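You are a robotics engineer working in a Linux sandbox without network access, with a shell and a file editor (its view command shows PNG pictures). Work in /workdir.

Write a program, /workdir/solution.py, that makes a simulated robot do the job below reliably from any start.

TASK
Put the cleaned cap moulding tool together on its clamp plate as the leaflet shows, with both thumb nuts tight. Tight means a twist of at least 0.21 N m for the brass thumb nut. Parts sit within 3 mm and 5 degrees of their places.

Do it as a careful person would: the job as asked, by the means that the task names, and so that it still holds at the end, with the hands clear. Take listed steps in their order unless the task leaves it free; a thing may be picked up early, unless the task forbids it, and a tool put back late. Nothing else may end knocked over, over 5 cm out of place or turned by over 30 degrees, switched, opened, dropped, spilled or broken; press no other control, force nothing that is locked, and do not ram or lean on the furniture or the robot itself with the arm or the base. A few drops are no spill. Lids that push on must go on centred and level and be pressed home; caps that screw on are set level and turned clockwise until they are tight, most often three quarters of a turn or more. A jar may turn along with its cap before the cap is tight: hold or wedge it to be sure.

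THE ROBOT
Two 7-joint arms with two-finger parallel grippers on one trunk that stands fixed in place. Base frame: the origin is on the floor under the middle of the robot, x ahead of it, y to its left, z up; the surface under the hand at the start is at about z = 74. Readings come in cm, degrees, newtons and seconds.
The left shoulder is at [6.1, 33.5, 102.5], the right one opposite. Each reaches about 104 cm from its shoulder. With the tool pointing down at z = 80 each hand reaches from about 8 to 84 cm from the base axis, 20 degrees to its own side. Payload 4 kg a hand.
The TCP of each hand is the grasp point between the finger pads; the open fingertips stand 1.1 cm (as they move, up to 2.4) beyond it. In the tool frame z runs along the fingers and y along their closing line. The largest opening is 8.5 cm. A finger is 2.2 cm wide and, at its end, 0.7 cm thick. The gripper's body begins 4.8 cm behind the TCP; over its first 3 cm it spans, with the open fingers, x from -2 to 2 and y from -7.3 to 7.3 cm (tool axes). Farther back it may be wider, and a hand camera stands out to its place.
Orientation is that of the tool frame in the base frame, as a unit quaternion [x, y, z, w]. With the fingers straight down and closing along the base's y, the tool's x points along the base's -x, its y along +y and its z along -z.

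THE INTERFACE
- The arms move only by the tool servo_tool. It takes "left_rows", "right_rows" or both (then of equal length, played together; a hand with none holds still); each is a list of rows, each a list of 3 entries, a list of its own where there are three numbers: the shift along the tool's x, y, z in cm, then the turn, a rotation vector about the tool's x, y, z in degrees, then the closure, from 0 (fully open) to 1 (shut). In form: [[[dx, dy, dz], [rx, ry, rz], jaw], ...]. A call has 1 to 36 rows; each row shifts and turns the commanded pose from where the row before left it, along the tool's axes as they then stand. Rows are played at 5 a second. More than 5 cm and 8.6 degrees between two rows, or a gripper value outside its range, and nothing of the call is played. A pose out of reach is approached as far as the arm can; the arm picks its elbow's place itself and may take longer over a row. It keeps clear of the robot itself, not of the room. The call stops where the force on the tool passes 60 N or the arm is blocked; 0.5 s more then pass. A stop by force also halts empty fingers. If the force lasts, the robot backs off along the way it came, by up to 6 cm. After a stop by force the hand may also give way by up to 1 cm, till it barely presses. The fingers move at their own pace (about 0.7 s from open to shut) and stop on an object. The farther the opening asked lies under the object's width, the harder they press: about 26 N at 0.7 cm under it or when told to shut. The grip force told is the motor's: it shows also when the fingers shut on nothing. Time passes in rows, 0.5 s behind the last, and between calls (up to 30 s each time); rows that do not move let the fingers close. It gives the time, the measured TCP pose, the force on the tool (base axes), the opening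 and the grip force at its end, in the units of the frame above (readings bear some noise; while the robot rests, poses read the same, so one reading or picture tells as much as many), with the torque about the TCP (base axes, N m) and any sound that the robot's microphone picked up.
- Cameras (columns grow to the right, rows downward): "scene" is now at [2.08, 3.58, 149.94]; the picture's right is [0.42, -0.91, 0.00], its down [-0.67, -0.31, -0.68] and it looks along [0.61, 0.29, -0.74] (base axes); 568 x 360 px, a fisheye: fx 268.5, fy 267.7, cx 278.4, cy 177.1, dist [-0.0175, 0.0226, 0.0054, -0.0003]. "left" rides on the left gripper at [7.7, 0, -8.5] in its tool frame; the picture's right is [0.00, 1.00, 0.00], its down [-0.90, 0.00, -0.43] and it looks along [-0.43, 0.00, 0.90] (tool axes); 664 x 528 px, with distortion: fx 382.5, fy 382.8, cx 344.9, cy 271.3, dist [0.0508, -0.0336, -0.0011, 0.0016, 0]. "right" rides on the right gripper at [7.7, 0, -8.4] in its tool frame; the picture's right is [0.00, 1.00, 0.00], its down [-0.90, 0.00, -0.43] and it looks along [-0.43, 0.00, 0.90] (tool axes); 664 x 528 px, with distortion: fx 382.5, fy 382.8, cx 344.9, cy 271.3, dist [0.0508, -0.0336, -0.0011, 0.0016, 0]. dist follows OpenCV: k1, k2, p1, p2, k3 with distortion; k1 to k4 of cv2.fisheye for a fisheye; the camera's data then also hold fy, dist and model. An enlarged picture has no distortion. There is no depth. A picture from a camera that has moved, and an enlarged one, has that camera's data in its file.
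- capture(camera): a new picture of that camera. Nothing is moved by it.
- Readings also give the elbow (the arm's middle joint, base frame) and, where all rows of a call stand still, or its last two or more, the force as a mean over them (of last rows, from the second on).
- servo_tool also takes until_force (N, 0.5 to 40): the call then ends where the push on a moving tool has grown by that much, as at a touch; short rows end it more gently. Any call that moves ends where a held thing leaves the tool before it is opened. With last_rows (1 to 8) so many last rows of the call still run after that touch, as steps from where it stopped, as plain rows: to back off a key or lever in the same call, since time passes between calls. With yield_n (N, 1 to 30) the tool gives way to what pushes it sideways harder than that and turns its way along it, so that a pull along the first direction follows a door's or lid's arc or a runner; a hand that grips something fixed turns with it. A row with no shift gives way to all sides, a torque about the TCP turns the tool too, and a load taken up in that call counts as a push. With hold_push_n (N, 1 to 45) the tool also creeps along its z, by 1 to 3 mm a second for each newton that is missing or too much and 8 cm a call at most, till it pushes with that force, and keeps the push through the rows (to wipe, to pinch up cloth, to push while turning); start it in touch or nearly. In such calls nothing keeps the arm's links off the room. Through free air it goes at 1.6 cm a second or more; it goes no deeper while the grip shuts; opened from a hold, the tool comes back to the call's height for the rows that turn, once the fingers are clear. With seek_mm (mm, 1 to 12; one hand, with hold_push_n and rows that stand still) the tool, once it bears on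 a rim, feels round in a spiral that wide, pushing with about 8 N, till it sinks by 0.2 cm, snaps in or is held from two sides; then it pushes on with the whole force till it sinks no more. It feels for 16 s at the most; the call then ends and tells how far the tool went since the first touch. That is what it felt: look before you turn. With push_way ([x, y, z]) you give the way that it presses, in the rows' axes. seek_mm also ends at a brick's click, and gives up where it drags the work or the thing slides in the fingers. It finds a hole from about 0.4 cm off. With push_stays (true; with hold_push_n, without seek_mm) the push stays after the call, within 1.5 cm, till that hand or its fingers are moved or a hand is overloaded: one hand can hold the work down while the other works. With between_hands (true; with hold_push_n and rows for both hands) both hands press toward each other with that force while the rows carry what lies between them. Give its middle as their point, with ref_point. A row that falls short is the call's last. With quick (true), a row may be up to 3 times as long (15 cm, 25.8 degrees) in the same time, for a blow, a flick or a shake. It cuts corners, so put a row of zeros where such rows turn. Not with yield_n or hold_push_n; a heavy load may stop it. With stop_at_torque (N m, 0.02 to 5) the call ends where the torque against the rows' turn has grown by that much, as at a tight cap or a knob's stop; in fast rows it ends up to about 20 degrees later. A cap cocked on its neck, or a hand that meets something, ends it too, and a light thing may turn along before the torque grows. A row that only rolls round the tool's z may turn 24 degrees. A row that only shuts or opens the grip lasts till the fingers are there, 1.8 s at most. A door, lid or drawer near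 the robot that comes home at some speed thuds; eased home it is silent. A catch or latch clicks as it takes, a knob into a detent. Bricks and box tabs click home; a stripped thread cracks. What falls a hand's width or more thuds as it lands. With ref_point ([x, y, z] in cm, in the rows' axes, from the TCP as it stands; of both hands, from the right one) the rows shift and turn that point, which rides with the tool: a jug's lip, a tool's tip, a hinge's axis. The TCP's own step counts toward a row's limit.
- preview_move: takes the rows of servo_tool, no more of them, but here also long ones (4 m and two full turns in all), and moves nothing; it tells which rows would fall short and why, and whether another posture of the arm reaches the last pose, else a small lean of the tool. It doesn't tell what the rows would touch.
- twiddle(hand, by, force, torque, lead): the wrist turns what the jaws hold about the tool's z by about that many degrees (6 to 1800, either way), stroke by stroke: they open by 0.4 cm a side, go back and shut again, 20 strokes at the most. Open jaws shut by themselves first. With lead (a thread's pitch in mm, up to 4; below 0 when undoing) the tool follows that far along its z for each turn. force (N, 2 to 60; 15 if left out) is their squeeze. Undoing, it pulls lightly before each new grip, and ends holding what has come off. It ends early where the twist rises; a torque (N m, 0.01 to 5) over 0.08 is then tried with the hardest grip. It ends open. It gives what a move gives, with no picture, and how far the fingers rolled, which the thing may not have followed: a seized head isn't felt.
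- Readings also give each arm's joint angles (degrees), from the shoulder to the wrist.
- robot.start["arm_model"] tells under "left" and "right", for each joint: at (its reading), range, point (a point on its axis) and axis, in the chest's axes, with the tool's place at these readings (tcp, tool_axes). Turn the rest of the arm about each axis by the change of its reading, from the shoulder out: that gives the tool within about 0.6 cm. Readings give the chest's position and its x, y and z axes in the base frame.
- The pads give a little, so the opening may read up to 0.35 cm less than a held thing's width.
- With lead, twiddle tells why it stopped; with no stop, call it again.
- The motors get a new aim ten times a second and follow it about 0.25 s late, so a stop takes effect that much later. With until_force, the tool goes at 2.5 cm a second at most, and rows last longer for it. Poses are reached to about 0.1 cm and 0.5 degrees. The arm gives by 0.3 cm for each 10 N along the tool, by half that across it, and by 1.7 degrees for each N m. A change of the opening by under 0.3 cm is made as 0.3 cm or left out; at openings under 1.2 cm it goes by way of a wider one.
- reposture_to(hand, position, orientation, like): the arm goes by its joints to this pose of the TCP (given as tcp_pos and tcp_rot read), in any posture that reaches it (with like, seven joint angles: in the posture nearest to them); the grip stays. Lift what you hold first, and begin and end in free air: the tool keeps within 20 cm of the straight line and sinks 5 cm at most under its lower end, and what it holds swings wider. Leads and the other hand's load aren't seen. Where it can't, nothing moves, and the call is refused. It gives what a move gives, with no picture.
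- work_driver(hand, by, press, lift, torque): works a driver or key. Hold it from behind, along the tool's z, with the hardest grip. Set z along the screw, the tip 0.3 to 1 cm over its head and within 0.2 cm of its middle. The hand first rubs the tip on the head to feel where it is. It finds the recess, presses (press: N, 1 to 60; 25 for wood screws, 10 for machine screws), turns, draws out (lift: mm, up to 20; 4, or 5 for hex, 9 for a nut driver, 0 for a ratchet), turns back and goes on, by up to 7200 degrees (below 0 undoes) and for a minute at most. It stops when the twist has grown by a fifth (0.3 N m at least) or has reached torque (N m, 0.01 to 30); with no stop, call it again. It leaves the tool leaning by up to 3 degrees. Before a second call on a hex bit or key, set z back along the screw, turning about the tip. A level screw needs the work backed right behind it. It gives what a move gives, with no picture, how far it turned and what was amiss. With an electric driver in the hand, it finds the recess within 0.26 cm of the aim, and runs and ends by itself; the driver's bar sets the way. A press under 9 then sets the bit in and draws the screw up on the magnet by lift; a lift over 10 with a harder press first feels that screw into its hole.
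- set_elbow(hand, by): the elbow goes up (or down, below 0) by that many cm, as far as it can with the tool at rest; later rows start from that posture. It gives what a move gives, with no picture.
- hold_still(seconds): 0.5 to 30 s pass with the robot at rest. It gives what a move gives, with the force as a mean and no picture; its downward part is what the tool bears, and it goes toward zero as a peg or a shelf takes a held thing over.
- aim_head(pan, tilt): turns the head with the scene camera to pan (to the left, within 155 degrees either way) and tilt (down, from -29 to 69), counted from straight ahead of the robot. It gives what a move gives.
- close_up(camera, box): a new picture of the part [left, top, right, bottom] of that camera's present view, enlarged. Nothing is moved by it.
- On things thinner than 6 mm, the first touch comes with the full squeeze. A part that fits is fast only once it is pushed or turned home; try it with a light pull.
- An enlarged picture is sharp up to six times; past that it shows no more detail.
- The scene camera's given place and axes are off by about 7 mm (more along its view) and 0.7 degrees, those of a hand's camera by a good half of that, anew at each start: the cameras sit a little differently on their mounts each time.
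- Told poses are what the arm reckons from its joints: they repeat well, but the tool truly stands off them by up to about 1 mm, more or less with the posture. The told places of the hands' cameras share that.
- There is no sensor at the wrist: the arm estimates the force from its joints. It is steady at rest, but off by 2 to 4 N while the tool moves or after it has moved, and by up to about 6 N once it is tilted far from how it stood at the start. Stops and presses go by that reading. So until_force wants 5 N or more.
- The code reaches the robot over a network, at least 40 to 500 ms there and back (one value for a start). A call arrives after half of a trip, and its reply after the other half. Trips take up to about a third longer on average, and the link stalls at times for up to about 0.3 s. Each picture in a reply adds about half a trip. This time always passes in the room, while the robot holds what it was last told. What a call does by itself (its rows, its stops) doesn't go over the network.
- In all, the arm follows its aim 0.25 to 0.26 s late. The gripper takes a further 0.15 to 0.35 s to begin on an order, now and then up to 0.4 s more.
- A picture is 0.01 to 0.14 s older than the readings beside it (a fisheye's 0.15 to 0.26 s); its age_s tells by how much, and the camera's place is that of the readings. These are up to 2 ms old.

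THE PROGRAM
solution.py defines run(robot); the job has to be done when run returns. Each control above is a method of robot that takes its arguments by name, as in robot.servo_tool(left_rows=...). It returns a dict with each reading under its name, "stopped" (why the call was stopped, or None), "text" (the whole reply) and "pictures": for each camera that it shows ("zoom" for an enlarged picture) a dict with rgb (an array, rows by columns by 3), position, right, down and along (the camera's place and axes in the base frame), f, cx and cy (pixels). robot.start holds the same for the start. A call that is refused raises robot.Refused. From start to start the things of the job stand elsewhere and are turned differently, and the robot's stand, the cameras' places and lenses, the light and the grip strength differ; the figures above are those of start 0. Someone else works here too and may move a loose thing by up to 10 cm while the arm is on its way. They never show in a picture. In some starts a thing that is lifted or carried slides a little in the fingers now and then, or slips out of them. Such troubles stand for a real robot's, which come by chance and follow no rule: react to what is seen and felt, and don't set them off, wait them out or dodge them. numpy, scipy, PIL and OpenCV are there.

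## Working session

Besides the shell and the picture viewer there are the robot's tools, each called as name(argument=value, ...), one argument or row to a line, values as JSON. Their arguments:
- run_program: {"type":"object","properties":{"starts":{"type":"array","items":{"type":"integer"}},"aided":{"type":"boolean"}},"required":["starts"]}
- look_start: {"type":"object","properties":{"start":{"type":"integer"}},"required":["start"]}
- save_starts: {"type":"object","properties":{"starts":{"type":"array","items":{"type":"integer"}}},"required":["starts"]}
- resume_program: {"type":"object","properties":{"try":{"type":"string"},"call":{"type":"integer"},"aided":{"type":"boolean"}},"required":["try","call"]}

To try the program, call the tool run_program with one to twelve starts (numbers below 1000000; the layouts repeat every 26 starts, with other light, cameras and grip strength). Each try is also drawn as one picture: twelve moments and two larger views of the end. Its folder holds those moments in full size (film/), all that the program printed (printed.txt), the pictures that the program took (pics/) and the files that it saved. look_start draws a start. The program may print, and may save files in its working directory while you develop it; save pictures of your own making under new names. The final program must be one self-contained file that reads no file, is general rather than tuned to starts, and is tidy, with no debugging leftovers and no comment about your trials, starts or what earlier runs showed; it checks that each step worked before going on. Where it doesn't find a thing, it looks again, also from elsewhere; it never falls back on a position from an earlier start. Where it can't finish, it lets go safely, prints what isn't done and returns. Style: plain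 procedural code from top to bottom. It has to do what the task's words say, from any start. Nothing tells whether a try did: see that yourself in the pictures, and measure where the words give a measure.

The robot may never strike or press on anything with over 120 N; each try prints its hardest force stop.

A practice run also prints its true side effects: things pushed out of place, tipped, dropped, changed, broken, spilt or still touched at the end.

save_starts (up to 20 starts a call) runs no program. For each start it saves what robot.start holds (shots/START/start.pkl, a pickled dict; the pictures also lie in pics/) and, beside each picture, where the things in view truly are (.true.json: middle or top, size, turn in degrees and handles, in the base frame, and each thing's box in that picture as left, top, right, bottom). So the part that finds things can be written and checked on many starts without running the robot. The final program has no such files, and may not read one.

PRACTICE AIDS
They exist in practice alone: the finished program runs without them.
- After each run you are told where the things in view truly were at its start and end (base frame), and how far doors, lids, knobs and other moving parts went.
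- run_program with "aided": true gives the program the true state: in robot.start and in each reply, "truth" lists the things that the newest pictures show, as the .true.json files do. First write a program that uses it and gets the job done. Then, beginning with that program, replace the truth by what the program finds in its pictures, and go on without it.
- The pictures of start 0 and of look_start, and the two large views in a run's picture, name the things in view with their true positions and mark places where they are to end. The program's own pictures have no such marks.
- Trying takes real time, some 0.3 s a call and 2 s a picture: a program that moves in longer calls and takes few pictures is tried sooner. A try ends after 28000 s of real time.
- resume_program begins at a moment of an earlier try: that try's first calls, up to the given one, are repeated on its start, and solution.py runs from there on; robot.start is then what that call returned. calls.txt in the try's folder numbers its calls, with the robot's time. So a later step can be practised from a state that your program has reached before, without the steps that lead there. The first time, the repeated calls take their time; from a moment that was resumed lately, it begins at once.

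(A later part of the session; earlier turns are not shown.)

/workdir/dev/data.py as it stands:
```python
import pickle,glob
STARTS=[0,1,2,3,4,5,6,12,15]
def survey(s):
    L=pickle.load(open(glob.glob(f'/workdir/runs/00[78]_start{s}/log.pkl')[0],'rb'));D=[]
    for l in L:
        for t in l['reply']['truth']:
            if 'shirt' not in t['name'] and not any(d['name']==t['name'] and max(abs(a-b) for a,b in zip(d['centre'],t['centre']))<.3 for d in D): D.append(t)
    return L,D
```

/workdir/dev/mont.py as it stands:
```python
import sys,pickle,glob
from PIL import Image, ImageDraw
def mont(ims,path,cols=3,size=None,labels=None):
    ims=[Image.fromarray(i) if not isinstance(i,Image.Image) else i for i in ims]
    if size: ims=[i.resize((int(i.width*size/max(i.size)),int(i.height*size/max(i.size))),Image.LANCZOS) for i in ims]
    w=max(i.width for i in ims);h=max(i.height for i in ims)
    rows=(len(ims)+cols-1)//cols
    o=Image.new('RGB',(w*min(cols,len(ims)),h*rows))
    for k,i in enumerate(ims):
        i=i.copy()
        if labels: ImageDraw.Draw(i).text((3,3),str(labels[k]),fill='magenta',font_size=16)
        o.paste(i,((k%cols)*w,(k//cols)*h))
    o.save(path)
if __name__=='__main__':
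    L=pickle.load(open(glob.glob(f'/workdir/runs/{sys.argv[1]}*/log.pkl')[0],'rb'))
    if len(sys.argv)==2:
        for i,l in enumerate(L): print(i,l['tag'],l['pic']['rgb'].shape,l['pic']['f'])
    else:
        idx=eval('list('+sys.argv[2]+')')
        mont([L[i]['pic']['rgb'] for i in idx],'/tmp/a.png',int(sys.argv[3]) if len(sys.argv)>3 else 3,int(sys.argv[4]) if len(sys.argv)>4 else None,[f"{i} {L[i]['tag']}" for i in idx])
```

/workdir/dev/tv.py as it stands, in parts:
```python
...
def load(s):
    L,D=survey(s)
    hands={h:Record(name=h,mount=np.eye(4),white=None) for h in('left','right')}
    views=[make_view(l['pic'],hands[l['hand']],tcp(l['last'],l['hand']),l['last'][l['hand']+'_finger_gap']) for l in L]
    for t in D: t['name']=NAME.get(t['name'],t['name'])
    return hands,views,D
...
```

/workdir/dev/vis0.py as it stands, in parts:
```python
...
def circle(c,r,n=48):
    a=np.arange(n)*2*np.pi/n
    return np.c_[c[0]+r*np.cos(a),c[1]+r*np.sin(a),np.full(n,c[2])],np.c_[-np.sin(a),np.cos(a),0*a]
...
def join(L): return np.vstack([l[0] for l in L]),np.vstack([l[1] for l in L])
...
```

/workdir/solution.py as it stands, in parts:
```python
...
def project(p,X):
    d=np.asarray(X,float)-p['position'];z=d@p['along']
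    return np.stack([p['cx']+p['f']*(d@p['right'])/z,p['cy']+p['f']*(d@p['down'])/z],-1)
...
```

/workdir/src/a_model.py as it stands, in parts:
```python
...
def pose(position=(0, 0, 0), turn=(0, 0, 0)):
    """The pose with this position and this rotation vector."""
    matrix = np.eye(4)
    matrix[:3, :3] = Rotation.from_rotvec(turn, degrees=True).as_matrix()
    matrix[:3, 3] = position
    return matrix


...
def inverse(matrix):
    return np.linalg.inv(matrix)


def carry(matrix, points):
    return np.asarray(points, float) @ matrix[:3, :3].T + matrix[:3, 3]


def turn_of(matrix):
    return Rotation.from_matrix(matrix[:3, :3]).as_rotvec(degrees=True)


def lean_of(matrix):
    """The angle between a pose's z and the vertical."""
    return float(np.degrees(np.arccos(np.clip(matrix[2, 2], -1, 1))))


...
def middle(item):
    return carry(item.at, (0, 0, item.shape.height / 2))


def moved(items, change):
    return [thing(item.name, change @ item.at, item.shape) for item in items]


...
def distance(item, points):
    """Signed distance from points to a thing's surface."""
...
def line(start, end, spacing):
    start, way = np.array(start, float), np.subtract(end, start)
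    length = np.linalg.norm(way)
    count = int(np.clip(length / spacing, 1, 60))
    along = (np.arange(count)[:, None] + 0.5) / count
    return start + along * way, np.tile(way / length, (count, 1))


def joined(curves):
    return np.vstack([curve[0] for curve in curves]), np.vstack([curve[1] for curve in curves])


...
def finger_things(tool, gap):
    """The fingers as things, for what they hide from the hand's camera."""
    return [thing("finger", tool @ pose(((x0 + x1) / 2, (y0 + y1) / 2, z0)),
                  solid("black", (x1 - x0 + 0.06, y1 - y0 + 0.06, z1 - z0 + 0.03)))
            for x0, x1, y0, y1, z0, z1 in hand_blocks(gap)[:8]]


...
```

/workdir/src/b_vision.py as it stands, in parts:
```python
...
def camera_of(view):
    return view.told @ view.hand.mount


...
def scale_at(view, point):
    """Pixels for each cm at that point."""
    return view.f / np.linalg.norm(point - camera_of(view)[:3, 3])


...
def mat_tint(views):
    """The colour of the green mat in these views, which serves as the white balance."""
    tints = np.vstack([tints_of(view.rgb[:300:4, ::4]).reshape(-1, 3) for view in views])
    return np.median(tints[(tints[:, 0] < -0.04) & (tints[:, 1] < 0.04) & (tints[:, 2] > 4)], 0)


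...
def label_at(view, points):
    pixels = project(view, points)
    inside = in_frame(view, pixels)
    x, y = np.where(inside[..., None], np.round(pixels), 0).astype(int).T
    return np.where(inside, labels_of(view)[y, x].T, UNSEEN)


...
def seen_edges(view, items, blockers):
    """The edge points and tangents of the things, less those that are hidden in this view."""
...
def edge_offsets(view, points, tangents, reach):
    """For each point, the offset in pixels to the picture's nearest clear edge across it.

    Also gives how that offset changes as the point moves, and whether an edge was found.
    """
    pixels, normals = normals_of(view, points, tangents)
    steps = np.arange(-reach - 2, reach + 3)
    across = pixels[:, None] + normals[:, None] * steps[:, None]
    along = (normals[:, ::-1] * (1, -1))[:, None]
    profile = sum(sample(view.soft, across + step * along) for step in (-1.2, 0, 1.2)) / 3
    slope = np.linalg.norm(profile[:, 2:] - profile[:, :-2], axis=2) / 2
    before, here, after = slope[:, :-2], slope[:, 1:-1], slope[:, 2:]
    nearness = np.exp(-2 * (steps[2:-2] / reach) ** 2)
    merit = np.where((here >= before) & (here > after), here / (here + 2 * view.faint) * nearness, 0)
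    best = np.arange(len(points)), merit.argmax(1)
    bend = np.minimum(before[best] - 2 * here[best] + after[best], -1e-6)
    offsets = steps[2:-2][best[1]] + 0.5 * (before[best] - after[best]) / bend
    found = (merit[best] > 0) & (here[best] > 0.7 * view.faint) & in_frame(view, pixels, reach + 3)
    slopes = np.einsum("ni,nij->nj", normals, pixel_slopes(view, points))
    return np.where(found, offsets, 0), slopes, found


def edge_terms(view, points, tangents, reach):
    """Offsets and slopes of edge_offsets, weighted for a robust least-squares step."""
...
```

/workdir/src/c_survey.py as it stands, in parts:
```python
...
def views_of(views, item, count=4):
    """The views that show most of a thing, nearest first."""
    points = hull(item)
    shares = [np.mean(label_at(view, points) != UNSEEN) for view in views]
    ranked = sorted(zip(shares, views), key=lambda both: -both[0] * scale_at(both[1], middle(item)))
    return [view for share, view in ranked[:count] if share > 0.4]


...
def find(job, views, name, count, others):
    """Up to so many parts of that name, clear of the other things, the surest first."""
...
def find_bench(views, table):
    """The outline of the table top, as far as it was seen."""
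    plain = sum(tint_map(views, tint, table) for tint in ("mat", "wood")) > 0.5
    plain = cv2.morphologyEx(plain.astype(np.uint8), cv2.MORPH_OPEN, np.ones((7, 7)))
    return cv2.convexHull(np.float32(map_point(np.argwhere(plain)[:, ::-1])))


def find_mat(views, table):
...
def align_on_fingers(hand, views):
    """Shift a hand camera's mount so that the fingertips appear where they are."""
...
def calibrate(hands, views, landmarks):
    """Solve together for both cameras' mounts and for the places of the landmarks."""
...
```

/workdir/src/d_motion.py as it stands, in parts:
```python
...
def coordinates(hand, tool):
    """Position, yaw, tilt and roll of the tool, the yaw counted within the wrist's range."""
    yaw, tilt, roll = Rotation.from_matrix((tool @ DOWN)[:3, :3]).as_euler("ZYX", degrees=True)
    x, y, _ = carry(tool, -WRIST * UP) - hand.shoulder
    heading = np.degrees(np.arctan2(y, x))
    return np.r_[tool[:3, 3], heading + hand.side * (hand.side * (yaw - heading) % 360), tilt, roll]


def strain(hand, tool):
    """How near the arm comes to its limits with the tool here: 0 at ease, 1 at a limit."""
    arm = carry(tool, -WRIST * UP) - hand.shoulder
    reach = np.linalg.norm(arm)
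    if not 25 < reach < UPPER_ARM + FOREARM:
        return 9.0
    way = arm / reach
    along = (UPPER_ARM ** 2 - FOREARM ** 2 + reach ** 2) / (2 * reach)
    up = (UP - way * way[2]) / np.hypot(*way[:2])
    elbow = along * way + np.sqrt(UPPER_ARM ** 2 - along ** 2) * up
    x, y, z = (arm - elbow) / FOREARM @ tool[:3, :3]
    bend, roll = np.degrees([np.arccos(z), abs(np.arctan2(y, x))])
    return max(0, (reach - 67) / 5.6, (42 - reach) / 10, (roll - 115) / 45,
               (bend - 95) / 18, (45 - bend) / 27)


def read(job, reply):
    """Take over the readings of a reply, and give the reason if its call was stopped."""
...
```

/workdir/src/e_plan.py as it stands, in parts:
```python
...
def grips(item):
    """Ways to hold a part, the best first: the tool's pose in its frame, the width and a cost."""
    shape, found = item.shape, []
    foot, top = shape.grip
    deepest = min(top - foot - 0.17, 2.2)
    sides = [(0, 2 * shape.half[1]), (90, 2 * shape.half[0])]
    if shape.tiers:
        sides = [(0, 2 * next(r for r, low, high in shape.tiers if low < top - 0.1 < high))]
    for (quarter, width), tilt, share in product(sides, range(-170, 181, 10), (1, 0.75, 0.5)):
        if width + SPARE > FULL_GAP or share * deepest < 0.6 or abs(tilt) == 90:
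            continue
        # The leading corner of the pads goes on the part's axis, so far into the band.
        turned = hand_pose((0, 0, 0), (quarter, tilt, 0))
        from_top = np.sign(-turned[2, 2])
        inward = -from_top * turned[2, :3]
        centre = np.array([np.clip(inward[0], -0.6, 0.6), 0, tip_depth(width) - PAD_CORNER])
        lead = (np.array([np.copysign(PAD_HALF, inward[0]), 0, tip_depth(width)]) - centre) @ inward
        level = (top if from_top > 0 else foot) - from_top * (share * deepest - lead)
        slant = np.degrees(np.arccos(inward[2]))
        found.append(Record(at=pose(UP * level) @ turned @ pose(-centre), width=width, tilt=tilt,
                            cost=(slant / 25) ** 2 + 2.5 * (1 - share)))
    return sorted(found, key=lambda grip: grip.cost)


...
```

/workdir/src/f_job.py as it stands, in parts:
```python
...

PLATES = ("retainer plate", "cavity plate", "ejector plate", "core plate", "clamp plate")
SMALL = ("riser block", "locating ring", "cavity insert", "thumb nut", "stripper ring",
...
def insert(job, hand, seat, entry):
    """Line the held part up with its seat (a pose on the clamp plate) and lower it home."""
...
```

```bash
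cd /workdir/dev; sed -i 's/np.degrees(\[np.arccos(z), abs(np.arctan2(y, x))\])/np.degrees([np.arctan2(np.hypot(x, y), z), abs(np.arctan2(y, x))])/' ../src/d_motion.py; OMP_NUM_THREADS=1 python tp.py [1,3,4,6,15] 2.5 > /tmp/o1 2>&1 & OMP_NUM_THREADS=1 python tp.py [2,5,12] 2.5 >/tmp/o2 2>&1; wait; cat /tmp/o1 /tmp/o2
```

```text
sol:1025: RuntimeWarning: invalid value encountered in arccos
start 1
  return spring   1.2s [ 74.3 -10.2  76.2]  r c3.1(g0.2) y-149 t10>y-90 t10
  cavity insert   0.8s [50.6 -8.2 76.3]  RELAY l c4.2(g4.0) y75 t50>y74 t-40 to [51.9 -0.  76.9] lean 89; l c0.2(g0.2) y89 t10>y89 t10
  cavity insert   0.0s [52.1  1.  76.9]  l c4.3(g2.6) y75 t50>y59 t-40
  thumb nut       0.4s [52.1  1.  75.9]  RELAY r c0.0(g0.0) y-89 t0>y-90 t0 to [52.1  1.  75.2] lean 0; l c0.0(g0.0) y89 t0>y89 t0
  total 5s
start 3
  stripper ring   0.1s [ 78.3 -24.5  75. ]  r c5.9(g4.0) y-180 t7>y-90 t50
  thumb nut       0.6s [ 53.4 -21.8  75.8]  RELAY r c6.4(g4.0) y-163 t0>y-74 t-40 to [52.1 -0.9 75.3] lean 9; r c0.1(g0.0) y-90 t0>y-90 t0
  total 4s
start 4
  cavity plate    1.0s [78.  28.5 76.9]  NO PLAN
  thumb nut       0.4s [45.2  1.  74.7]  RELAY r c0.0(g0.0) y-89 t0>y-90 t0 to [45.2  1.  74. ] lean 0; l c0.4(g0.0) y89 t0>y89 t0
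  total 4s
start 6
  stripper ring   0.1s [ 67.9 -34.6  75.2]  r c2.5(g1.4) y-92 t20>y-44 t-30
  thumb nut       0.4s [52.2  1.  75.9]  RELAY r c0.1(g0.0) y-89 t0>y-89 t-1 to [52.2  1.  75.2] lean 0; l c0.0(g0.0) y90 t0>y90 t1
  total 3s
start 15
  cavity insert   0.7s [ 52.8 -20.1  76.3]  RELAY l c4.3(g4.0) y74 t50>y59 t-40 to [51.7 -1.9 76.9] lean 90; l c0.2(g0.2) y104 t10>y90 t10
  cavity insert   0.9s [52.3 -0.6 76.2]  RELAY l c10.6(g7.8) y240 t-20>y75 t50 to [52.3 -0.6 75.7] lean 19; l c0.0(g0.0) y89 t0>y90 t0
  thumb nut       0.7s [52.2 -1.  75.9]  RELAY r c0.1(g0.0) y-90 t0>y-89 t0 to [52.2 -1.  75.2] lean 0; l c0.0(g0.0) y90 t0>y90 t0
  total 5s
sol:1025: RuntimeWarning: invalid value encountered in arccos
start 2
  return spring   1.3s [ 74.4 -10.5  76.1]  r c3.1(g0.2) y-149 t10>y-90 t10
  thumb nut       0.6s [52.2  1.  75.9]  RELAY r c0.2(g0.0) y-90 t0>y-90 t0 to [52.2  1.  75.1] lean 0; l c0.0(g0.0) y89 t0>y89 t0
  total 4s
start 5
  total 3s
start 12
  stripper ring   1.1s [ 67.9 -14.9  75.7]  RELAY r c9.0(g5.8) y-177 t13>y-75 t50 to [52.2 -0.  75.5] lean 10; r c0.9(g0.2) y-89 t10>y-105 t10
  total 4s
```

```bash
cd /workdir; python - <<'E'
p='/workdir/src/e_plan.py';s=open(p).read()
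s=s.replace("        slant = np.degrees(np.arccos(inward[2]))\n","        slant = min(abs(tilt), 180 - abs(tilt))\n")
open(p,'w').write(s)
p='/workdir/src/d_motion.py';s=open(p).read()
s=s.replace("max(0, (reach - 67) / 5.6,","max(0, (reach - 67) / 6,")
open(p,'w').write(s)
import json,glob
for s in range(20):
    T=json.load(open(glob.glob(f'/workdir/shots/{s}/**/*scene.true.json',recursive=True)[0]))
    T=T if isinstance(T,list) else T.get('things',T)
    print(s,[(t['name'][:4],t['centre'][:2],t.get('yaw')) for t in T if t['name'] in('cavity plate','retainer plate')][:1],end='; ')
E
cat > dev/tail.py <<'E'


# ================= dev tail (never in the final file) =================
import pickle as _pk, time as _tm, traceback as _tb
_D = Record(n=0, log=open("log.txt", "w", buffering=1), k=0, t=0, views=[], job=None, tag='')
np.set_printoptions(suppress=True, precision=2, linewidth=170)
def _log(*a): print('%4d %6.1f' % (_D.n, _D.t), *a, file=_D.log)
class _Proxy:
    def __init__(s, r): s.r = r; s.start = r.start
    def __getattr__(s, name):
        def f(**k):
            _D.n += 1
            r = getattr(s.r, name)(**k); _D.t = r.get('time', _D.t); _D.reply = r
            if r['stopped'] or name in ('twiddle',) or 'seek_mm' in k or 'hold_push_n' in k:
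                h = 'left' if 'left_rows' in k or k.get('hand') == 'left' else 'right'
                _log('   ', name, {a: b for a, b in k.items() if 'rows' not in a and a != 'push_way'}, 'STOP', r['stopped'], '| F', r[h + '_ft_force'], 'M', r[h + '_moment'], 'z', r[h + '_tcp_pos'], 'gap', r[h + '_finger_gap'],
                     '|', ' / '.join(l for l in r['text'].split('\n') if not l.startswith(('left_', 'right_', 'chest', 'head', 'time')))[:300])
            return r
        return f
def _draw(v, items, blockers, tag):
    im = np.ascontiguousarray(v.rgb.copy())
    for it in items:
        P, _ = seen_edges(v, [it], [b for b in list(items) + list(blockers) if b is not it] + finger_things(v.tool, v.gap))
        for u in project(v, P) if len(P) else []: cv2.circle(im, tuple(np.round(u * 16).astype(int).tolist()), 12, (255, 0, 255), -1, cv2.LINE_AA, 4)
    cv2.putText(im, tag, (4, 16), 0, .55, (255, 0, 0), 2)
    cv2.imwrite('fit_%03d_%s.jpg' % (_D.n, tag.split()[0]), im[..., ::-1], [1, 88])
def _slim(v): return dict(hand=v.hand.name, mount=v.hand.mount, white=v.hand.white, tool=v.tool, gap=v.gap, told=v.told, f=v.f, centre=v.centre, png=cv2.imencode('.webp', v.rgb, [cv2.IMWRITE_WEBP_QUALITY, 95])[1])
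_refine = refine
def refine(views, items, slack, blockers=(), reach=0.1, frame=None):
    import sys
    who = sys._getframe(1).f_code.co_name
    change, score = _refine(views, items, slack, blockers, reach, frame)
    if who != 'match':
        c = middle(items[0]); d = carry(change, c) - c; r = turn_of(change); F = views[0].tool[:3, :3]
        _log('  fit %-16s %-14s q%.2f d(tool)' % (who, items[0].name, score), d @ F, 'r', r @ F, 'px/cm %d' % scale_at(views[0], c))
        _pk.dump(dict(view=_slim(views[0]), items=[(i.name, i.at) for i in items], blockers=[(i.name, i.at) for i in blockers if i.name in SHAPES], slack=slack, change=change, who=who, frame=frame), open('fit_%03d_%s.pkl' % (_D.n, who), 'wb'))
        if DRAW: _draw(views[0], moved(items, change), blockers, '%s %s %.2f' % (who, items[0].name, score))
    return change, score
def _wrap(name, before=None, after=None):
    g = globals()[name]
    def f(*a, **k):
        if before: before(*a, **k)
        r = g(*a, **k)
        if after: after(r, *a, **k)
        return r
    globals()[name] = f
def _co(hand, T): return np.round(coordinates(hand, T), 1)
_wrap('pick', lambda job, item, m: _log('PICK', item.name, middle(item), 'lean %.0f' % lean_of(item.at), m.hand.name, 'cost %.1f' % m.cost, _co(m.hand, item.at @ m.source @ m.grip.at)[3:5], '->', _co(m.hand, m.goal @ m.grip.at)),
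      lambda r, job, item, m: _log('  gap', m.hand.gap, 'w', m.grip.width, 'hold err', (m.hand.hold @ m.grip.at)[:3, 3], 'elbow', m.hand.elbow, 'J', _D.reply.get(m.hand.name + '_joint angles')))
_wrap('release', lambda job, hand: _log('  release', hand.held.name, 'in frame', carry(inverse(job.assembly[0].at), hand.held.at[:3, 3]), 'F', hand.force, 'gap', hand.gap))
_wrap('survey', None, lambda r, job: _log('survey', ' '.join('%s(%.0f,%.0f%s)%.2f' % (''.join(w[:2] for w in i.name.split()), *middle(i)[:2], ' L%d' % lean_of(i.at) if lean_of(i.at) > 3 else '', i.merit) for i in job.loose), 'clamp', job.assembly[0].at[:3, 3], turn_of(job.assembly[0].at)))
_wrap('search', lambda job, name: _log('SEARCH', name, job.last_seen))
def _save(job, name, seat, *a):
    _D.k += 1; _log('== part', _D.k, name, seat[0, 3], 'cpu %.0f' % _tm.process_time())
    robot, job.robot = job.robot, None
    _pk.dump((job, _D.n), open('job_%02d.pkl' % _D.k, 'wb')); job.robot = robot
_wrap('fit_part', _save)
_run, _begin, _survey, _fit = run, begin, survey, fit_part
def begin(robot):
    if not RESUME: return _begin(robot)
    import glob
    job, _D.n = _pk.load(open(glob.glob('/workdir/runs/%s/job_%02d.pkl' % RESUME)[0], 'rb')); job.robot = robot
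    if 'left_tcp_pos' in robot.start: read(job, robot.start)
    return job
def survey(job):
    if not RESUME: _survey(job)
def fit_part(job, name, seat, *a):
    if (RESUME and _D.k + 1 < RESUME[1]) or _D.k >= LAST: _D.k += 1; return True
    return _fit(job, name, seat, *a)
def run(robot):
    try: _run(_Proxy(robot))
    except BaseException as e:
        _log(_tb.format_exc()); print('ERR', repr(e))
    _log('end cpu %.0f' % _tm.process_time())
E
cat > dev/build.py <<'E'
"""build.py [final] [resume=RUN:PART] [last=N] [nodraw] [extra=file]"""
import sys,glob,pickle
s=''.join(open(f).read() for f in sorted(glob.glob('/workdir/src/[a-z]_*.py')))
o=dict((a.split('=')+[True])[:2] for a in sys.argv[1:])
if 'final' not in o:
    R=None
    if 'resume' in o:
        r,k=o['resume'].split(':');R=(r+'*',int(k));f=glob.glob('/workdir/runs/%s/job_%02d.pkl'%R)[0]
        print('resume try',f.split('/')[3],'call',pickle.load(open(f,'rb'))[1])
    s+='\nRESUME=%r;LAST=%s;DRAW=%s\n'%(R,o.get('last',99),'nodraw' not in o)
    if 'extra' in o: s+=open(o['extra']).read()
    s+=open('/workdir/dev/tail.py').read()
compile(s,'s','exec');open('/workdir/solution.py','w').write(s)
E
python dev/build.py last=6
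```

```text
0 [('reta', [52.2, 3.0], -90.0)]; 1 [('reta', [52.2, 3.0], -90.0)]; 2 [('reta', [52.2, 3.0], -90.0)]; 3 [('reta', [52.2, 3.0], -90.0)]; 4 [('reta', [57.2, 3.0], -90.0)]; 5 [('reta', [52.2, -7.0], -90.0)]; 6 [('reta', [52.2, 3.0], -90.0)]; 7 [('reta', [52.2, 3.0], -90.0)]; 8 [('reta', [52.2, 3.0], -90.0)]; 9 [('reta', [52.2, 3.0], -90.0)]; 10 [('reta', [52.2, 3.0], -90.0)]; 11 [('reta', [52.2, 3.0], -90.0)]; 12 [('reta', [52.2, 8.0], -90.0)]; 13 [('reta', [52.2, -7.0], -90.0)]; 14 [('reta', [52.2, 3.0], -90.0)]; 15 [('reta', [52.2, 3.0], -90.0)]; 16 [('reta', [52.2, 3.0], -90.0)]; 17 [('reta', [52.2, 3.0], -90.0)]; 18 [('reta', [52.2, 3.0], -90.0)]; 19 [('reta', [52.2, -7.0], -90.0)]; 
```

run_program(
  starts=[0],
)

```text
start 0: the program ran to its end; ended at 254 s after 108 calls; force stops 0; side effects: cm pin1 is still touched; picture: runs/009_start0/film.png
truly, at the start (base frame, cm): ejector plate middle [53.7, 28.5, 76.5], turned -90.0 degrees; retainer plate middle [52.2, 3.0, 76.4], turned -90.0 degrees; core plate middle [63.2, 28.5, 76.8], turned -90.0 degrees; cavity plate middle [73.0, 28.5, 77.0], turned -90.0 degrees; riser block middle [52.2, 15.8, 77.2], turned -90.0 degrees; ejector pin middle [74.0, -19.9, 78.4], turned -90.0 degrees; return spring middle [73.5, -6.0, 76.3], turned -150.0 degrees; core insert middle [69.3, -12.4, 76.2], turned -26.0 degrees; stripper ring middle [65.2, -26.2, 75.6], turned -91.0 degrees; cavity insert middle [55.7, -18.2, 76.2], turned 0.0 degrees; riser block middle [52.2, -9.8, 77.2], turned -90.0 degrees; ejector pin middle [74.0, -30.7, 78.4], turned -90.0 degrees; return spring middle [71.2, -25.8, 76.3], turned 161.0 degrees; core insert middle [69.8, -22.1, 76.2], turned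 2.0 degrees; stripper ring middle [77.6, -24.0, 75.6], turned 26.0 degrees; cavity insert middle [82.4, -33.7, 75.0], turned -33.0 degrees
truly, at the end (base frame, cm): ejector plate middle [64.3, 3.1, 77.1], turned -90.0 degrees; retainer plate middle [52.2, 3.0, 76.4], turned -90.0 degrees; core plate middle [63.2, 28.5, 76.8], turned -90.0 degrees; cavity plate middle [73.0, 28.5, 77.0], turned -90.0 degrees; riser block middle [64.2, 12.1, 78.6], turned -90.0 degrees; return spring middle [73.5, -6.0, 76.3], turned -150.0 degrees; core insert middle [69.3, -12.4, 76.2], turned -26.0 degrees; stripper ring middle [65.2, -26.2, 75.6], turned -91.0 degrees; cavity insert middle [55.7, -18.2, 76.2], turned 0.0 degrees; riser block middle [64.2, -5.9, 78.6], turned -90.0 degrees; ejector pin middle [64.2, -0.5, 80.3], turned -52.0 degrees; core insert middle [69.8, -22.1, 76.2], turned 2.0 degrees; cavity insert middle [82.4, -33.7, 75.0], turned -33.0 degrees; sprue bush middle [74.9, 9.4, 76.8], turned -13.0 degrees; locating ring middle [60.4, -25.3, 75.7], turned -90.0 degrees; brass thumb nut middle [50.2, -16.6, 75.9], turned -114.0 degrees
ERR Trouble('the ejector pin did not go home')
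```

```bash
cd /workdir/runs/009_start0; cut -c1-330 log.txt; python ../../dev/fits.py 2>/dev/null; cat > /workdir/dev/fits.py <<'E'
"""fits.py RUN from to [cols] [size] [pattern] -> /tmp/a.png"""
import sys,glob,os
sys.path.insert(0,'/workdir/dev')
from mont import *
r=glob.glob('/workdir/runs/%s*'%sys.argv[1])[0];a,b=int(sys.argv[2]),int(sys.argv[3])
F=[f for f in sorted(glob.glob(r+'/fit_*%s*.jpg'%(sys.argv[6] if len(sys.argv)>6 else ''))) if a<=int(os.path.basename(f)[4:].split('_')[0])<=b]
mont([Image.open(f) for f in F],'/tmp/a.png',int(sys.argv[4]) if len(sys.argv)>4 else 4,int(sys.argv[5]) if len(sys.argv)>5 else 480);print(len(F))
E
python /workdir/dev/fits.py 009 0 999 4 480
```

```text
  36   59.4 survey repl(52,3)0.89 capl(73,29)0.85 ejpl(54,29)0.83 copl(63,29)0.84 ribl(52,-10)0.99 ribl(52,16)0.96 lori(60,-25)0.94 cain(82,-34)0.92 cain(56,-18)0.88 thnu(50,-17)0.95 thnu(45,-31)0.88 stri(65,-26)0.89 stri(78,-24)0.88 resp(71,-26)0.87 resp(73,-6)0.84 coin(69,-12)0.90 coin(70,-22)0.86 spbu(75,9)0.75 ejpi(74,-31)0.
  36   59.4 == part 1 riser block -9.0 cpu 14
  36   59.4 PICK riser block [52.19 -9.75 77.08] lean 0 left cost 0.8 [90. 20.] -> [64.2 -5.7 80.9 90.  20.1  0.1]
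  39   77.8   fit locate           riser block    q0.86 d(tool) [-0.02 -0.    0.02] r [-0.01 -0.04  0.  ] px/cm 68
  44   87.0   gap 5.6 w 5.6 hold err [ 0.03 -0.01 -0.03] elbow [ 34.61  17.32 129.01] J [29.6, 51.0, -9.3, 80.4, -14.2, 38.3, 65.9]
  46   90.4   fit measure_held     riser block    q0.86 d(tool) [0.02 0.02 0.04] r [0.04 0.32 0.1 ] px/cm 74
  46   90.4   fit measure_assembly clamp plate    q0.48 d(tool) [-0.01 -0.03  0.01] r [-0.01 -0.01  0.02] px/cm 34
  51  107.2   release riser block in frame [-8.97  0.03  1.24] F [ 0.  -1.2  5.2] gap 5.6
  54  111.8   fit insert           riser block    q0.91 d(tool) [-0.07  0.02  0.03] r [-0.19 -0.24 -0.22] px/cm 80
  54  111.8 == part 2 riser block 9.0 cpu 15
  54  111.8 PICK riser block [52.19 15.86 77.14] lean 0 left cost 0.8 [ 90.  -10.1] -> [64.2 12.  81.2 89.9 -9.9  0.1]
  57  116.5   fit locate           riser block    q0.93 d(tool) [-0.04  0.    0.05] r [-0.03 -0.05 -0.05] px/cm 67
  62  125.5   gap 5.6 w 5.6 hold err [-0.04  0.05 -0.  ] elbow [ 31.59  18.49 132.51] J [30.6, 44.3, 7.7, 90.8, 4.9, 49.9, 61.7]
  64  128.8   fit measure_held     riser block    q0.89 d(tool) [-0.02 -0.01  0.01] r [-0.06 -0.18 -0.08] px/cm 50
  64  128.8   fit measure_assembly clamp plate    q0.65 d(tool) [-0.02  0.02 -0.  ] r [-0.   -0.01 -0.06] px/cm 29
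  69  145.9     servo_tool {'until_force': 8} STOP stopped in row 15 (left hand): the force on the tool changed by as much as was asked; the commanded pose now lies on the row's line, as far along as the tool got | F [1.2, -3.0, -0.7] M [0.03, 0.12, 0.0] z [64.22, 12.04, 81.3] gap 5.6 | left joints allow a turn about the tool's 
  69  145.9   release riser block in frame [ 9.11 -0.01  1.32] F [ 1.2 -3.  -0.7] gap 5.6
  72  149.7   fit insert           riser block    q0.89 d(tool) [-0.11 -0.   -0.12] r [-0.04 -0.72 -0.02] px/cm 69
  72  149.7 == part 3 ejector plate 0.0 cpu 16
  72  149.7 PICK ejector plate [53.68 28.55 76.45] lean 0 left cost 0.1 [90.1  0.4] -> [64.2  3.1 78.7 90.   0.1  0.1]
  75  155.0   fit locate           ejector plate  q0.90 d(tool) [-0.01 -0.01 -0.01] r [ 0.   -0.11  0.03] px/cm 31
  80  163.8   gap 5.0 w 5.0 hold err [ 0.06 -0.06  0.02] elbow [ 34.1   30.82 133.69] J [5.5, 42.1, 1.1, 98.8, -1.8, 39.5, 86.8]
  82  167.4   fit measure_held     ejector plate  q0.84 d(tool) [-0.08  0.05  0.03] r [ 0.04 -0.33  0.09] px/cm 28
  82  167.4   fit measure_assembly clamp plate    q0.70 d(tool) [-0.02 -0.05 -0.01] r [-0.   -0.   -0.06] px/cm 18
  86  179.7     servo_tool {'until_force': 8} STOP stopped in row 24 (left hand): the force on the tool changed by as much as was asked; the commanded pose now lies on the row's line, as far along as the tool got | F [0.2, -0.2, -3.4] M [-0.13, -0.06, 0.1] z [64.21, 3.14, 78.93] gap 5.0 | left joints allow a turn about the tool'
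  87  197.2     servo_tool {'hold_push_n': 10, 'seek_mm': 3} STOP None | F [-6.8, -5.3, 0.3] M [-0.01, -0.08, -0.34] z [64.26, 3.2, 78.84] gap 5.0 | left joints allow a turn about the tool's z of: [130.0, -260.0] / the left tool went since the first touch: [0.06, 0.07, -0.09]
  88  198.5   release ejector plate in frame [ 0.03 -0.04  1.27] F [-7.8 -4.5  5.5] gap 5.0
  91  203.1   fit insert           ejector plate  q0.85 d(tool) [ 0.   -0.03 -0.15] r [-0.11 -0.29  0.05] px/cm 33
  91  203.1 == part 4 ejector pin -3.6 cpu 17
  91  203.1 PICK ejector pin [ 74.01 -30.61  78.44] lean 0 right cost 0.5 [-119.4   10.2] -> [ 64.2  -0.7  84.  -89.9   9.9  -0.1]
  95  213.6   fit locate           ejector pin    q0.73 d(tool) [-0.02  0.   -0.  ] r [-0.07 -0.07 -0.01] px/cm 83
 100  222.4   gap 0.8 w 0.8 hold err [-0.07  0.04 -0.  ] elbow [ 41.99 -39.89 123.12] J [-9.9, 60.9, -20.8, 51.7, 10.3, 64.5, 56.8]
 102  226.9   fit measure_held     ejector pin    q0.52 d(tool) [-0.05  0.    0.01] r [0.47 0.   0.08] px/cm 73
 102  226.9   fit measure_assembly clamp plate    q0.61 d(tool) [-0.08  0.01 -0.02] r [-0.    0.    0.03] px/cm 47
 106  235.0     servo_tool {'until_force': 8} STOP stopped in row 6 (right hand): the force on the tool changed by as much as was asked; the commanded pose now lies on the row's line, as far along as the tool got | F [0.1, 1.3, -0.2] M [-0.12, -0.13, 0.0] z [64.2, -0.63, 84.45] gap 0.8 | right joints allow a turn about the tool'
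 107  252.5     servo_tool {'hold_push_n': 10, 'seek_mm': 3} STOP None | F [2.7, -0.4, 6.9] M [-0.09, 0.06, 0.07] z [64.12, -0.73, 84.22] gap 0.8 | right joints allow a turn about the tool's z of: [260.0, -130.0] / the right tool went since the first touch: [-0.15, -0.1, -0.24]
 108  254.0 Traceback (most recent call last):
  File "solution.py", line 1430, in run
    try: _run(_Proxy(robot))
         ~~~~^^^^^^^^^^^^^^^
  File "solution.py", line 1357, in run
    fit_part(job, name, pose((x, 0, level)), entry)
    ~~~~~~~~^^^^^^^^^^^^^^^^^^^^^^^^^^^^^^^^^^^^^^^
  File "solution.py", line 1428, in fit_part
    return _fit(job, name, seat, *a)
  File "solution.py", line 1402, in f
    r = g(*a, **k)
  File "solution.py", line 1322, in fit_part
    insert(job, move.hand, inverse(move.frame) @ move.goal, entry)
    ~~~~~~^^^^^^^^^^^^^^^^^^^^^^^^^^^^^^^^^^^^^^^^^^^^^^^^^^^^^^^^
  File "solution.py", line 1304, in insert
    raise Trouble(f"the {item.name} did not go home")
<run_path>.Trouble: the ejector pin did not go home

 108  254.0 end cpu 18
15
```

View /tmp/a.png

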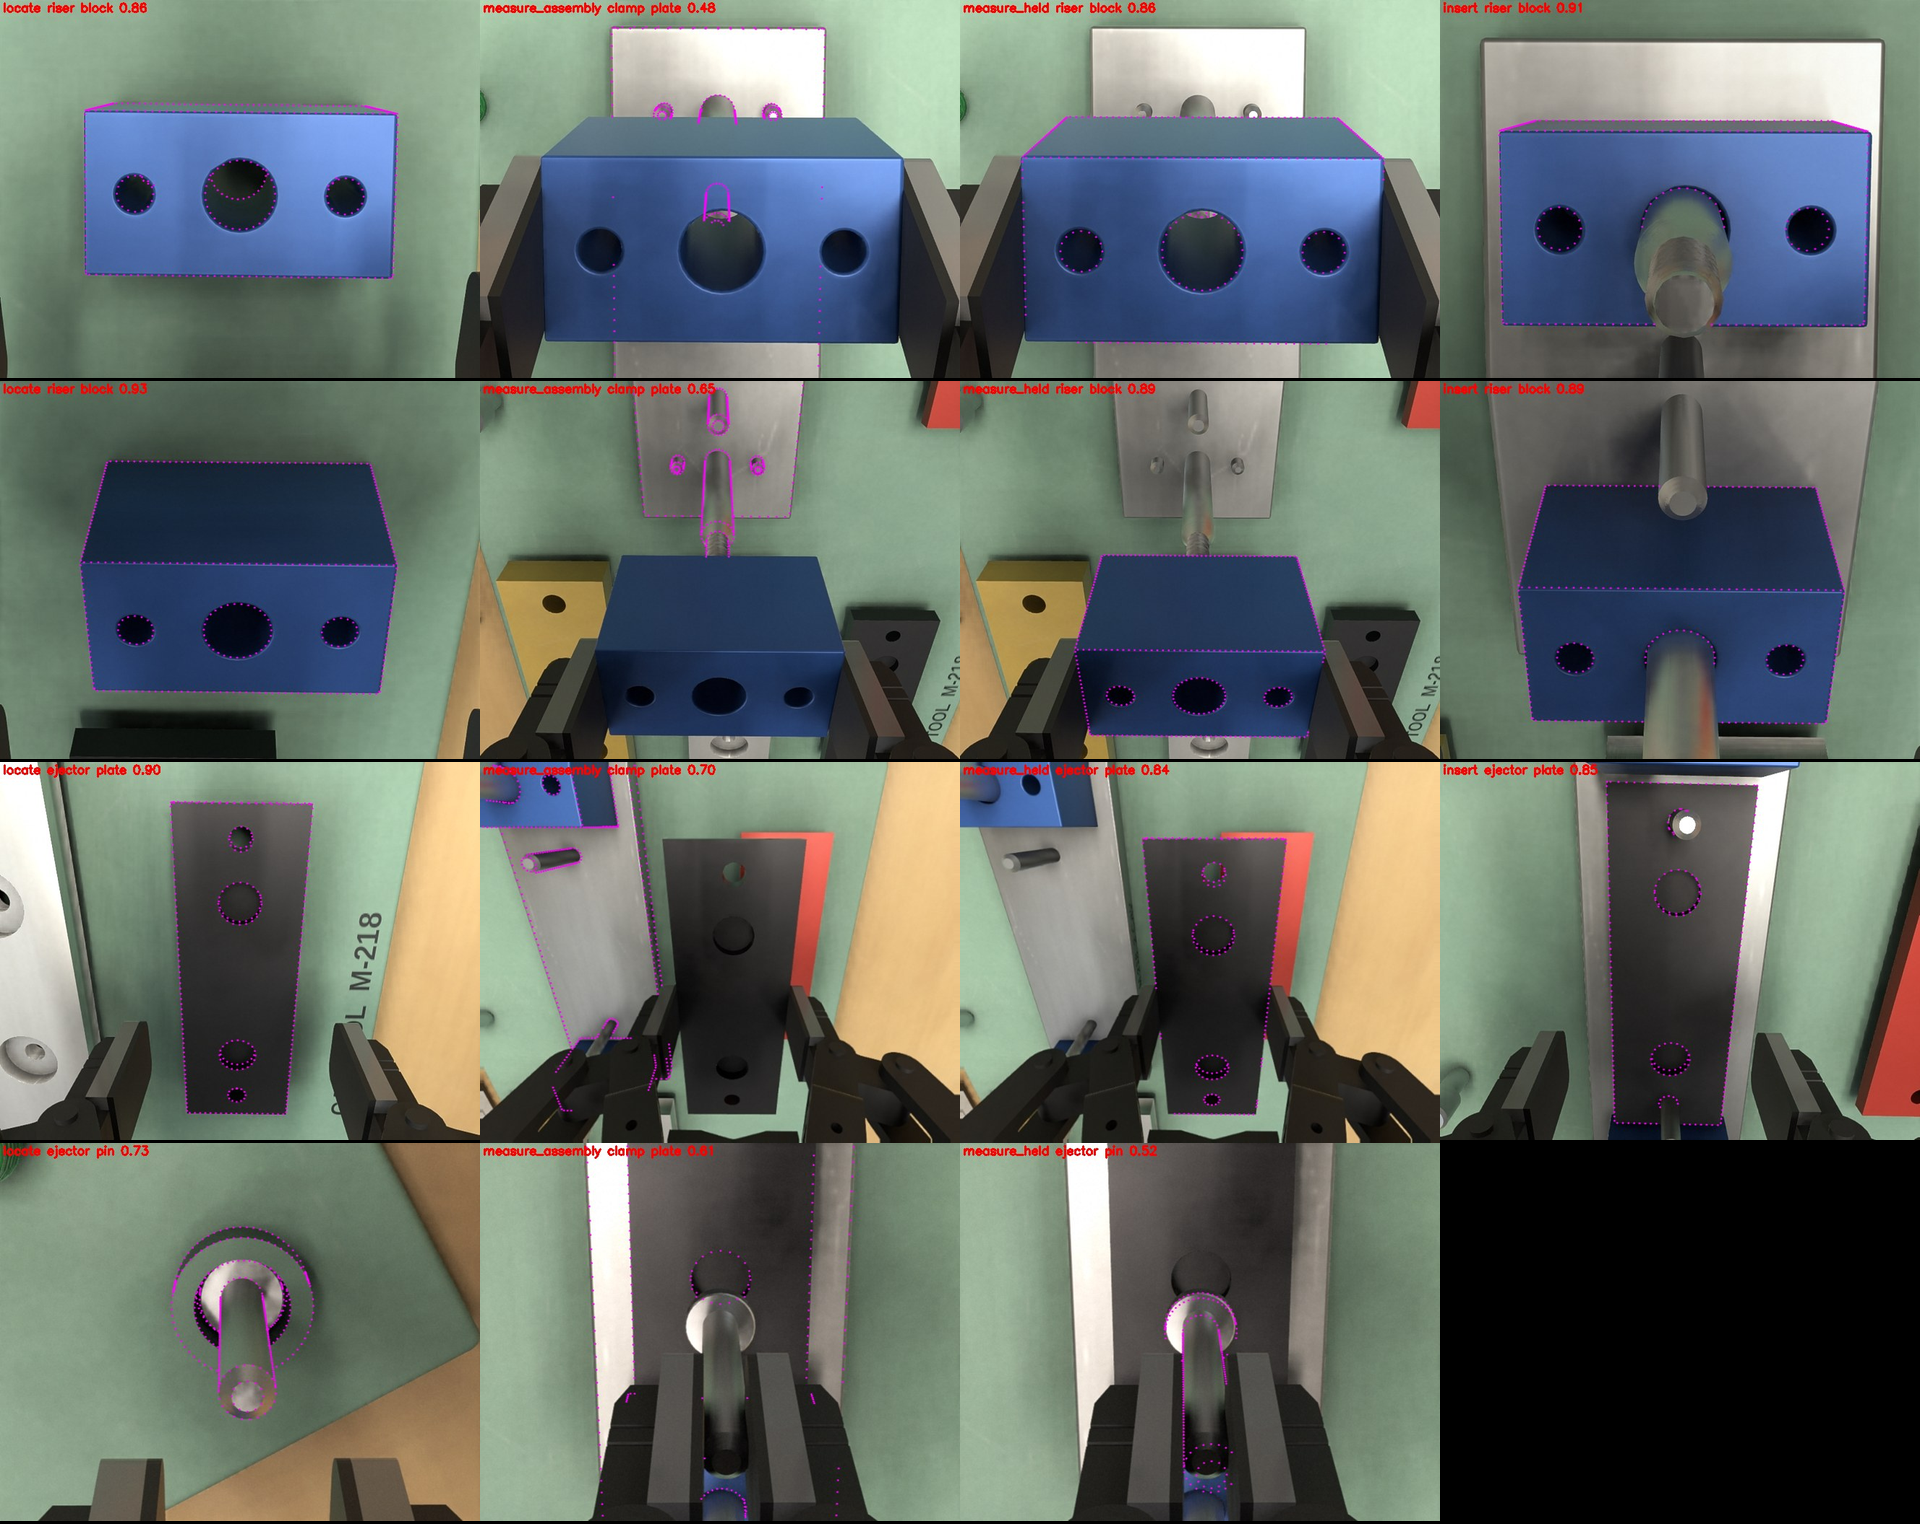

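```bash
cd /workdir/runs/009_start0; head -1 log.txt | cut -c320-; grep -o "STOP.*" log.txt | cut -c300-420 | head -3; cd ../../dev; python - <<'E'
from data import *
for s in (0,4):
    L,D=survey(s)
    for d in D:
        if d['name'] in('clamp plate','ejector pin','green kit board'): print(d)
E
cd ../runs/009_start0; ls film | head -20
```

```text
i(74,-31)0.65 ejpi(74,-20)0.62 clamp [64.16  3.07 75.18] [ 0.    0.2  89.98]
270.0] / stopped in row 15 (left hand): the force on the tool changed by as much as was asked; the commanded pose now lie
 -260.0] / stopped in row 24 (left hand): the force on the tool changed by as much as was asked; the commanded pose now l

{'name': 'ejector pin', 'centre': [74.0, -19.9, 78.4], 'size': [1.6, 1.6, 6.5], 'yaw': -90.0, 'tilt': 0, 'foot_top_z': [75.2, 81.7]}
{'name': 'ejector pin', 'centre': [74.0, -30.7, 78.4], 'size': [1.6, 1.6, 6.5], 'yaw': -90.0, 'tilt': 0, 'foot_top_z': [75.2, 81.7]}
{'name': 'clamp plate', 'centre': [64.2, 3.0, 80.6], 'size': [24.0, 7.6, 10.7], 'yaw': -90.0, 'tilt': 0, 'foot_top_z': [75.2, 85.9]}
{'name': 'ejector pin', 'centre': [79.0, -19.9, 78.4], 'size': [1.6, 1.6, 6.5], 'yaw': -90.0, 'tilt': 0, 'foot_top_z': [75.2, 81.7]}
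{'name': 'ejector pin', 'centre': [79.0, -30.7, 78.4], 'size': [1.6, 1.6, 6.5], 'yaw': -90.0, 'tilt': 0, 'foot_top_z': [75.2, 81.7]}
{'name': 'clamp plate', 'centre': [69.2, 3.0, 80.6], 'size': [24.0, 7.6, 10.7], 'yaw': -90.0, 'tilt': 0, 'foot_top_z': [75.2, 85.9]}
00_0s.png
01_21s.png
02_35s.png
03_53s.png
04_78s.png
05_90s.png
06_117s.png
07_131s.png
08_158s.png
09_197s.png
10_220s.png
11_254s.png
```

View /workdir/runs/009_start0/film.png

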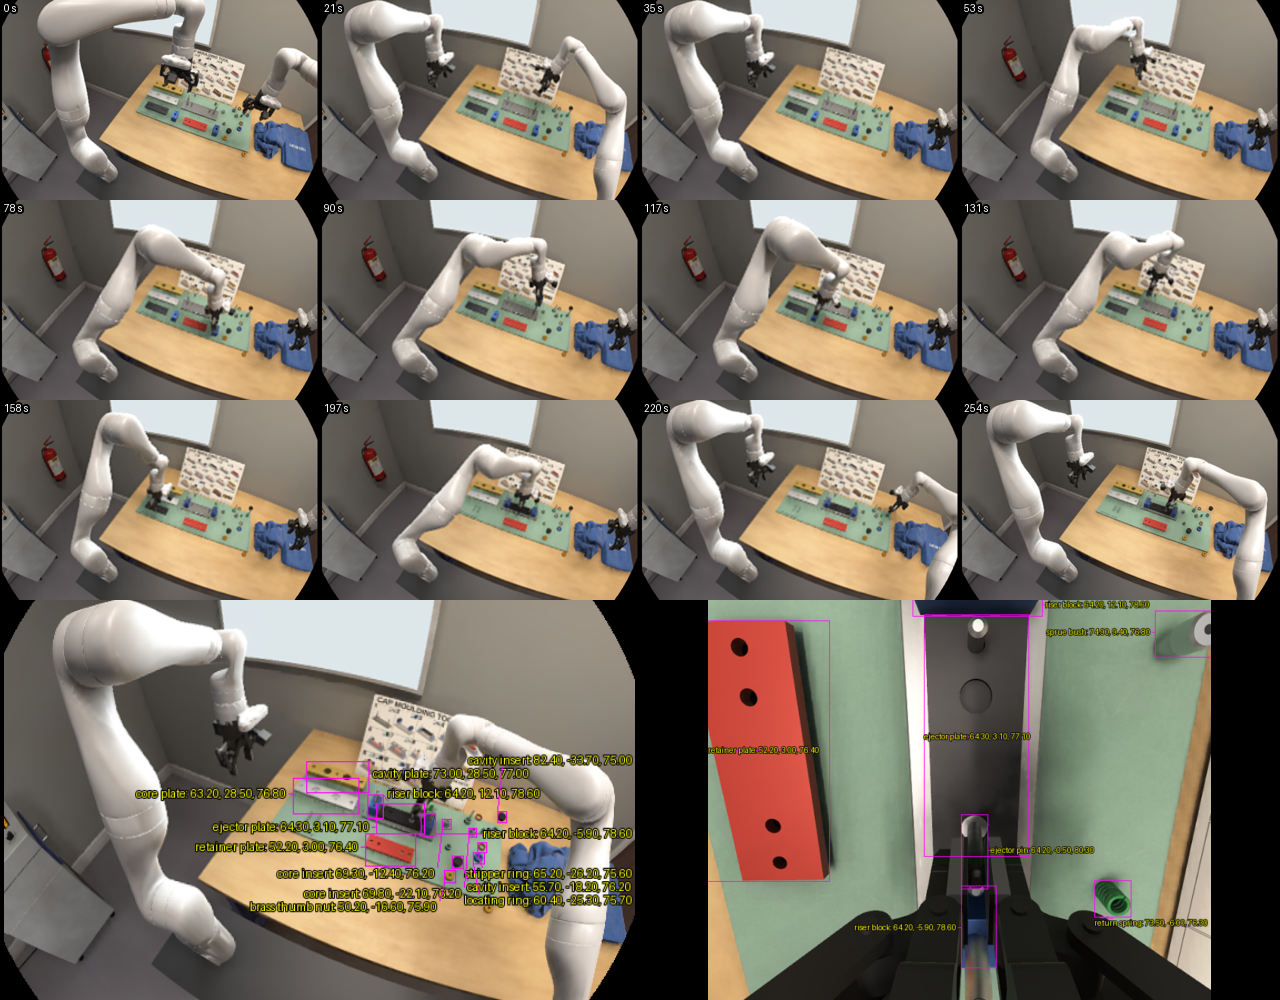

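```bash
cd /workdir/dev; cat > t5.py <<'E'
from tv import *
for s in (0,3,4):
    hands,views,D=load(s)
    for h in hands.values():
        own=[v for v in views if v.hand is h];h.white=mat_tint(own);align_on_fingers(h,own)
    job=Record(table=74.,assembly=[],loose=[],around=[],bench=find_bench(views,74.));job.mat=find_mat(views,job.table)
    marks=[]
    for name in('retainer plate','cavity plate','ejector plate','core plate','clamp plate'): marks+=find(job,views,name,1,marks)
    calibrate(list(hands.values()),views,marks[:-1]);c=marks[-1]
    print(s,[ (m.at[2,3].round(2)) for m in marks])
    V=views_of(views,c,8)
    # parametric: top rect (hx,hy,zt), bottom rect (hx,hy,zb)
    for nm,z0 in(('top',1.3),('bot',0.)):
        p=np.array([0,0,z0,11.95,3.75,0.])
        def cur(p):
            cs=np.array([(-1,-1),(1,-1),(1,1),(-1,1)])*p[3:5]
            P,T=joined([line((*a,0),(*b,0),.3) for a,b in zip(cs,np.roll(cs,1,0))]);M=c.at@pose(p[:3],(0,0,p[5]));return carry(M,P),T@M[:3,:3].T
        for it in range(8):
            A=np.eye(6)*1e-2;b=np.zeros(6);P,T=cur(p);J=np.stack([(cur(p+1e-4*e)[0]-P)/1e-4 for e in np.eye(6)],-1)
            for v in V:
                eye=camera_of(v)[:3,3];r=eye-P;r/=np.linalg.norm(r,axis=1)[:,None]
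                k=(label_at(v,P)!=UNSEEN)
                if nm=='bot': k&=distance(c,P+r*.6)>0.02
                if k.sum()<10: continue
                o,sl=edge_terms(v,P[k],T[k],3 if it<4 else 2);R=np.einsum('ni,nij->nj',sl,J[k]);A+=R.T@R;b+=R.T@o
            p+=np.linalg.solve(A,b)
        print('  ',nm,carry(c.at,p[:3]),p[3:].round(3))
E
OMP_NUM_THREADS=1 python t5.py; python - <<'E'
import cv2,glob
from mont import mont
from PIL import Image
P=sorted(glob.glob('/workdir/runs/009_start0/pics/*.png'));print([p.split('/')[-1] for p in P[-11:]])
mont([Image.open(p) for p in (P[-9],P[-6],P[-4],P[-3])],'/tmp/a.png',2)
E
```

```text
0 [np.float64(76.0), np.float64(75.9), np.float64(75.97), np.float64(75.95), np.float64(75.17)]
   top [64.17  3.06 76.43] [11.92  3.72 -0.12]
   bot [63.85  3.07 77.32] [11.88  4.05 -0.12]
3 [np.float64(75.95), np.float64(75.97), np.float64(75.97), np.float64(75.97), np.float64(75.19)]
   top [64.18  2.99 76.47] [11.91  3.72 -0.35]
   bot [63.53  2.33 82.54] [12.4   4.78 -0.17]
4 [np.float64(76.0), np.float64(75.89), np.float64(75.96), np.float64(75.93), np.float64(75.1)]
   top [69.19  2.98 76.46] [11.91  3.72 -0.59]
   bot [69.7   2.48 72.56] [12.52  3.24 -0.57]
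['049_zoom.png', '059_zoom.png', '069_zoom.png', '073_zoom.png', '081_zoom.png', '092_zoom.png', '095_zoom.png', '104_left.png', '115_zoom.png', '120_zoom.png', '128_zoom.png']
```

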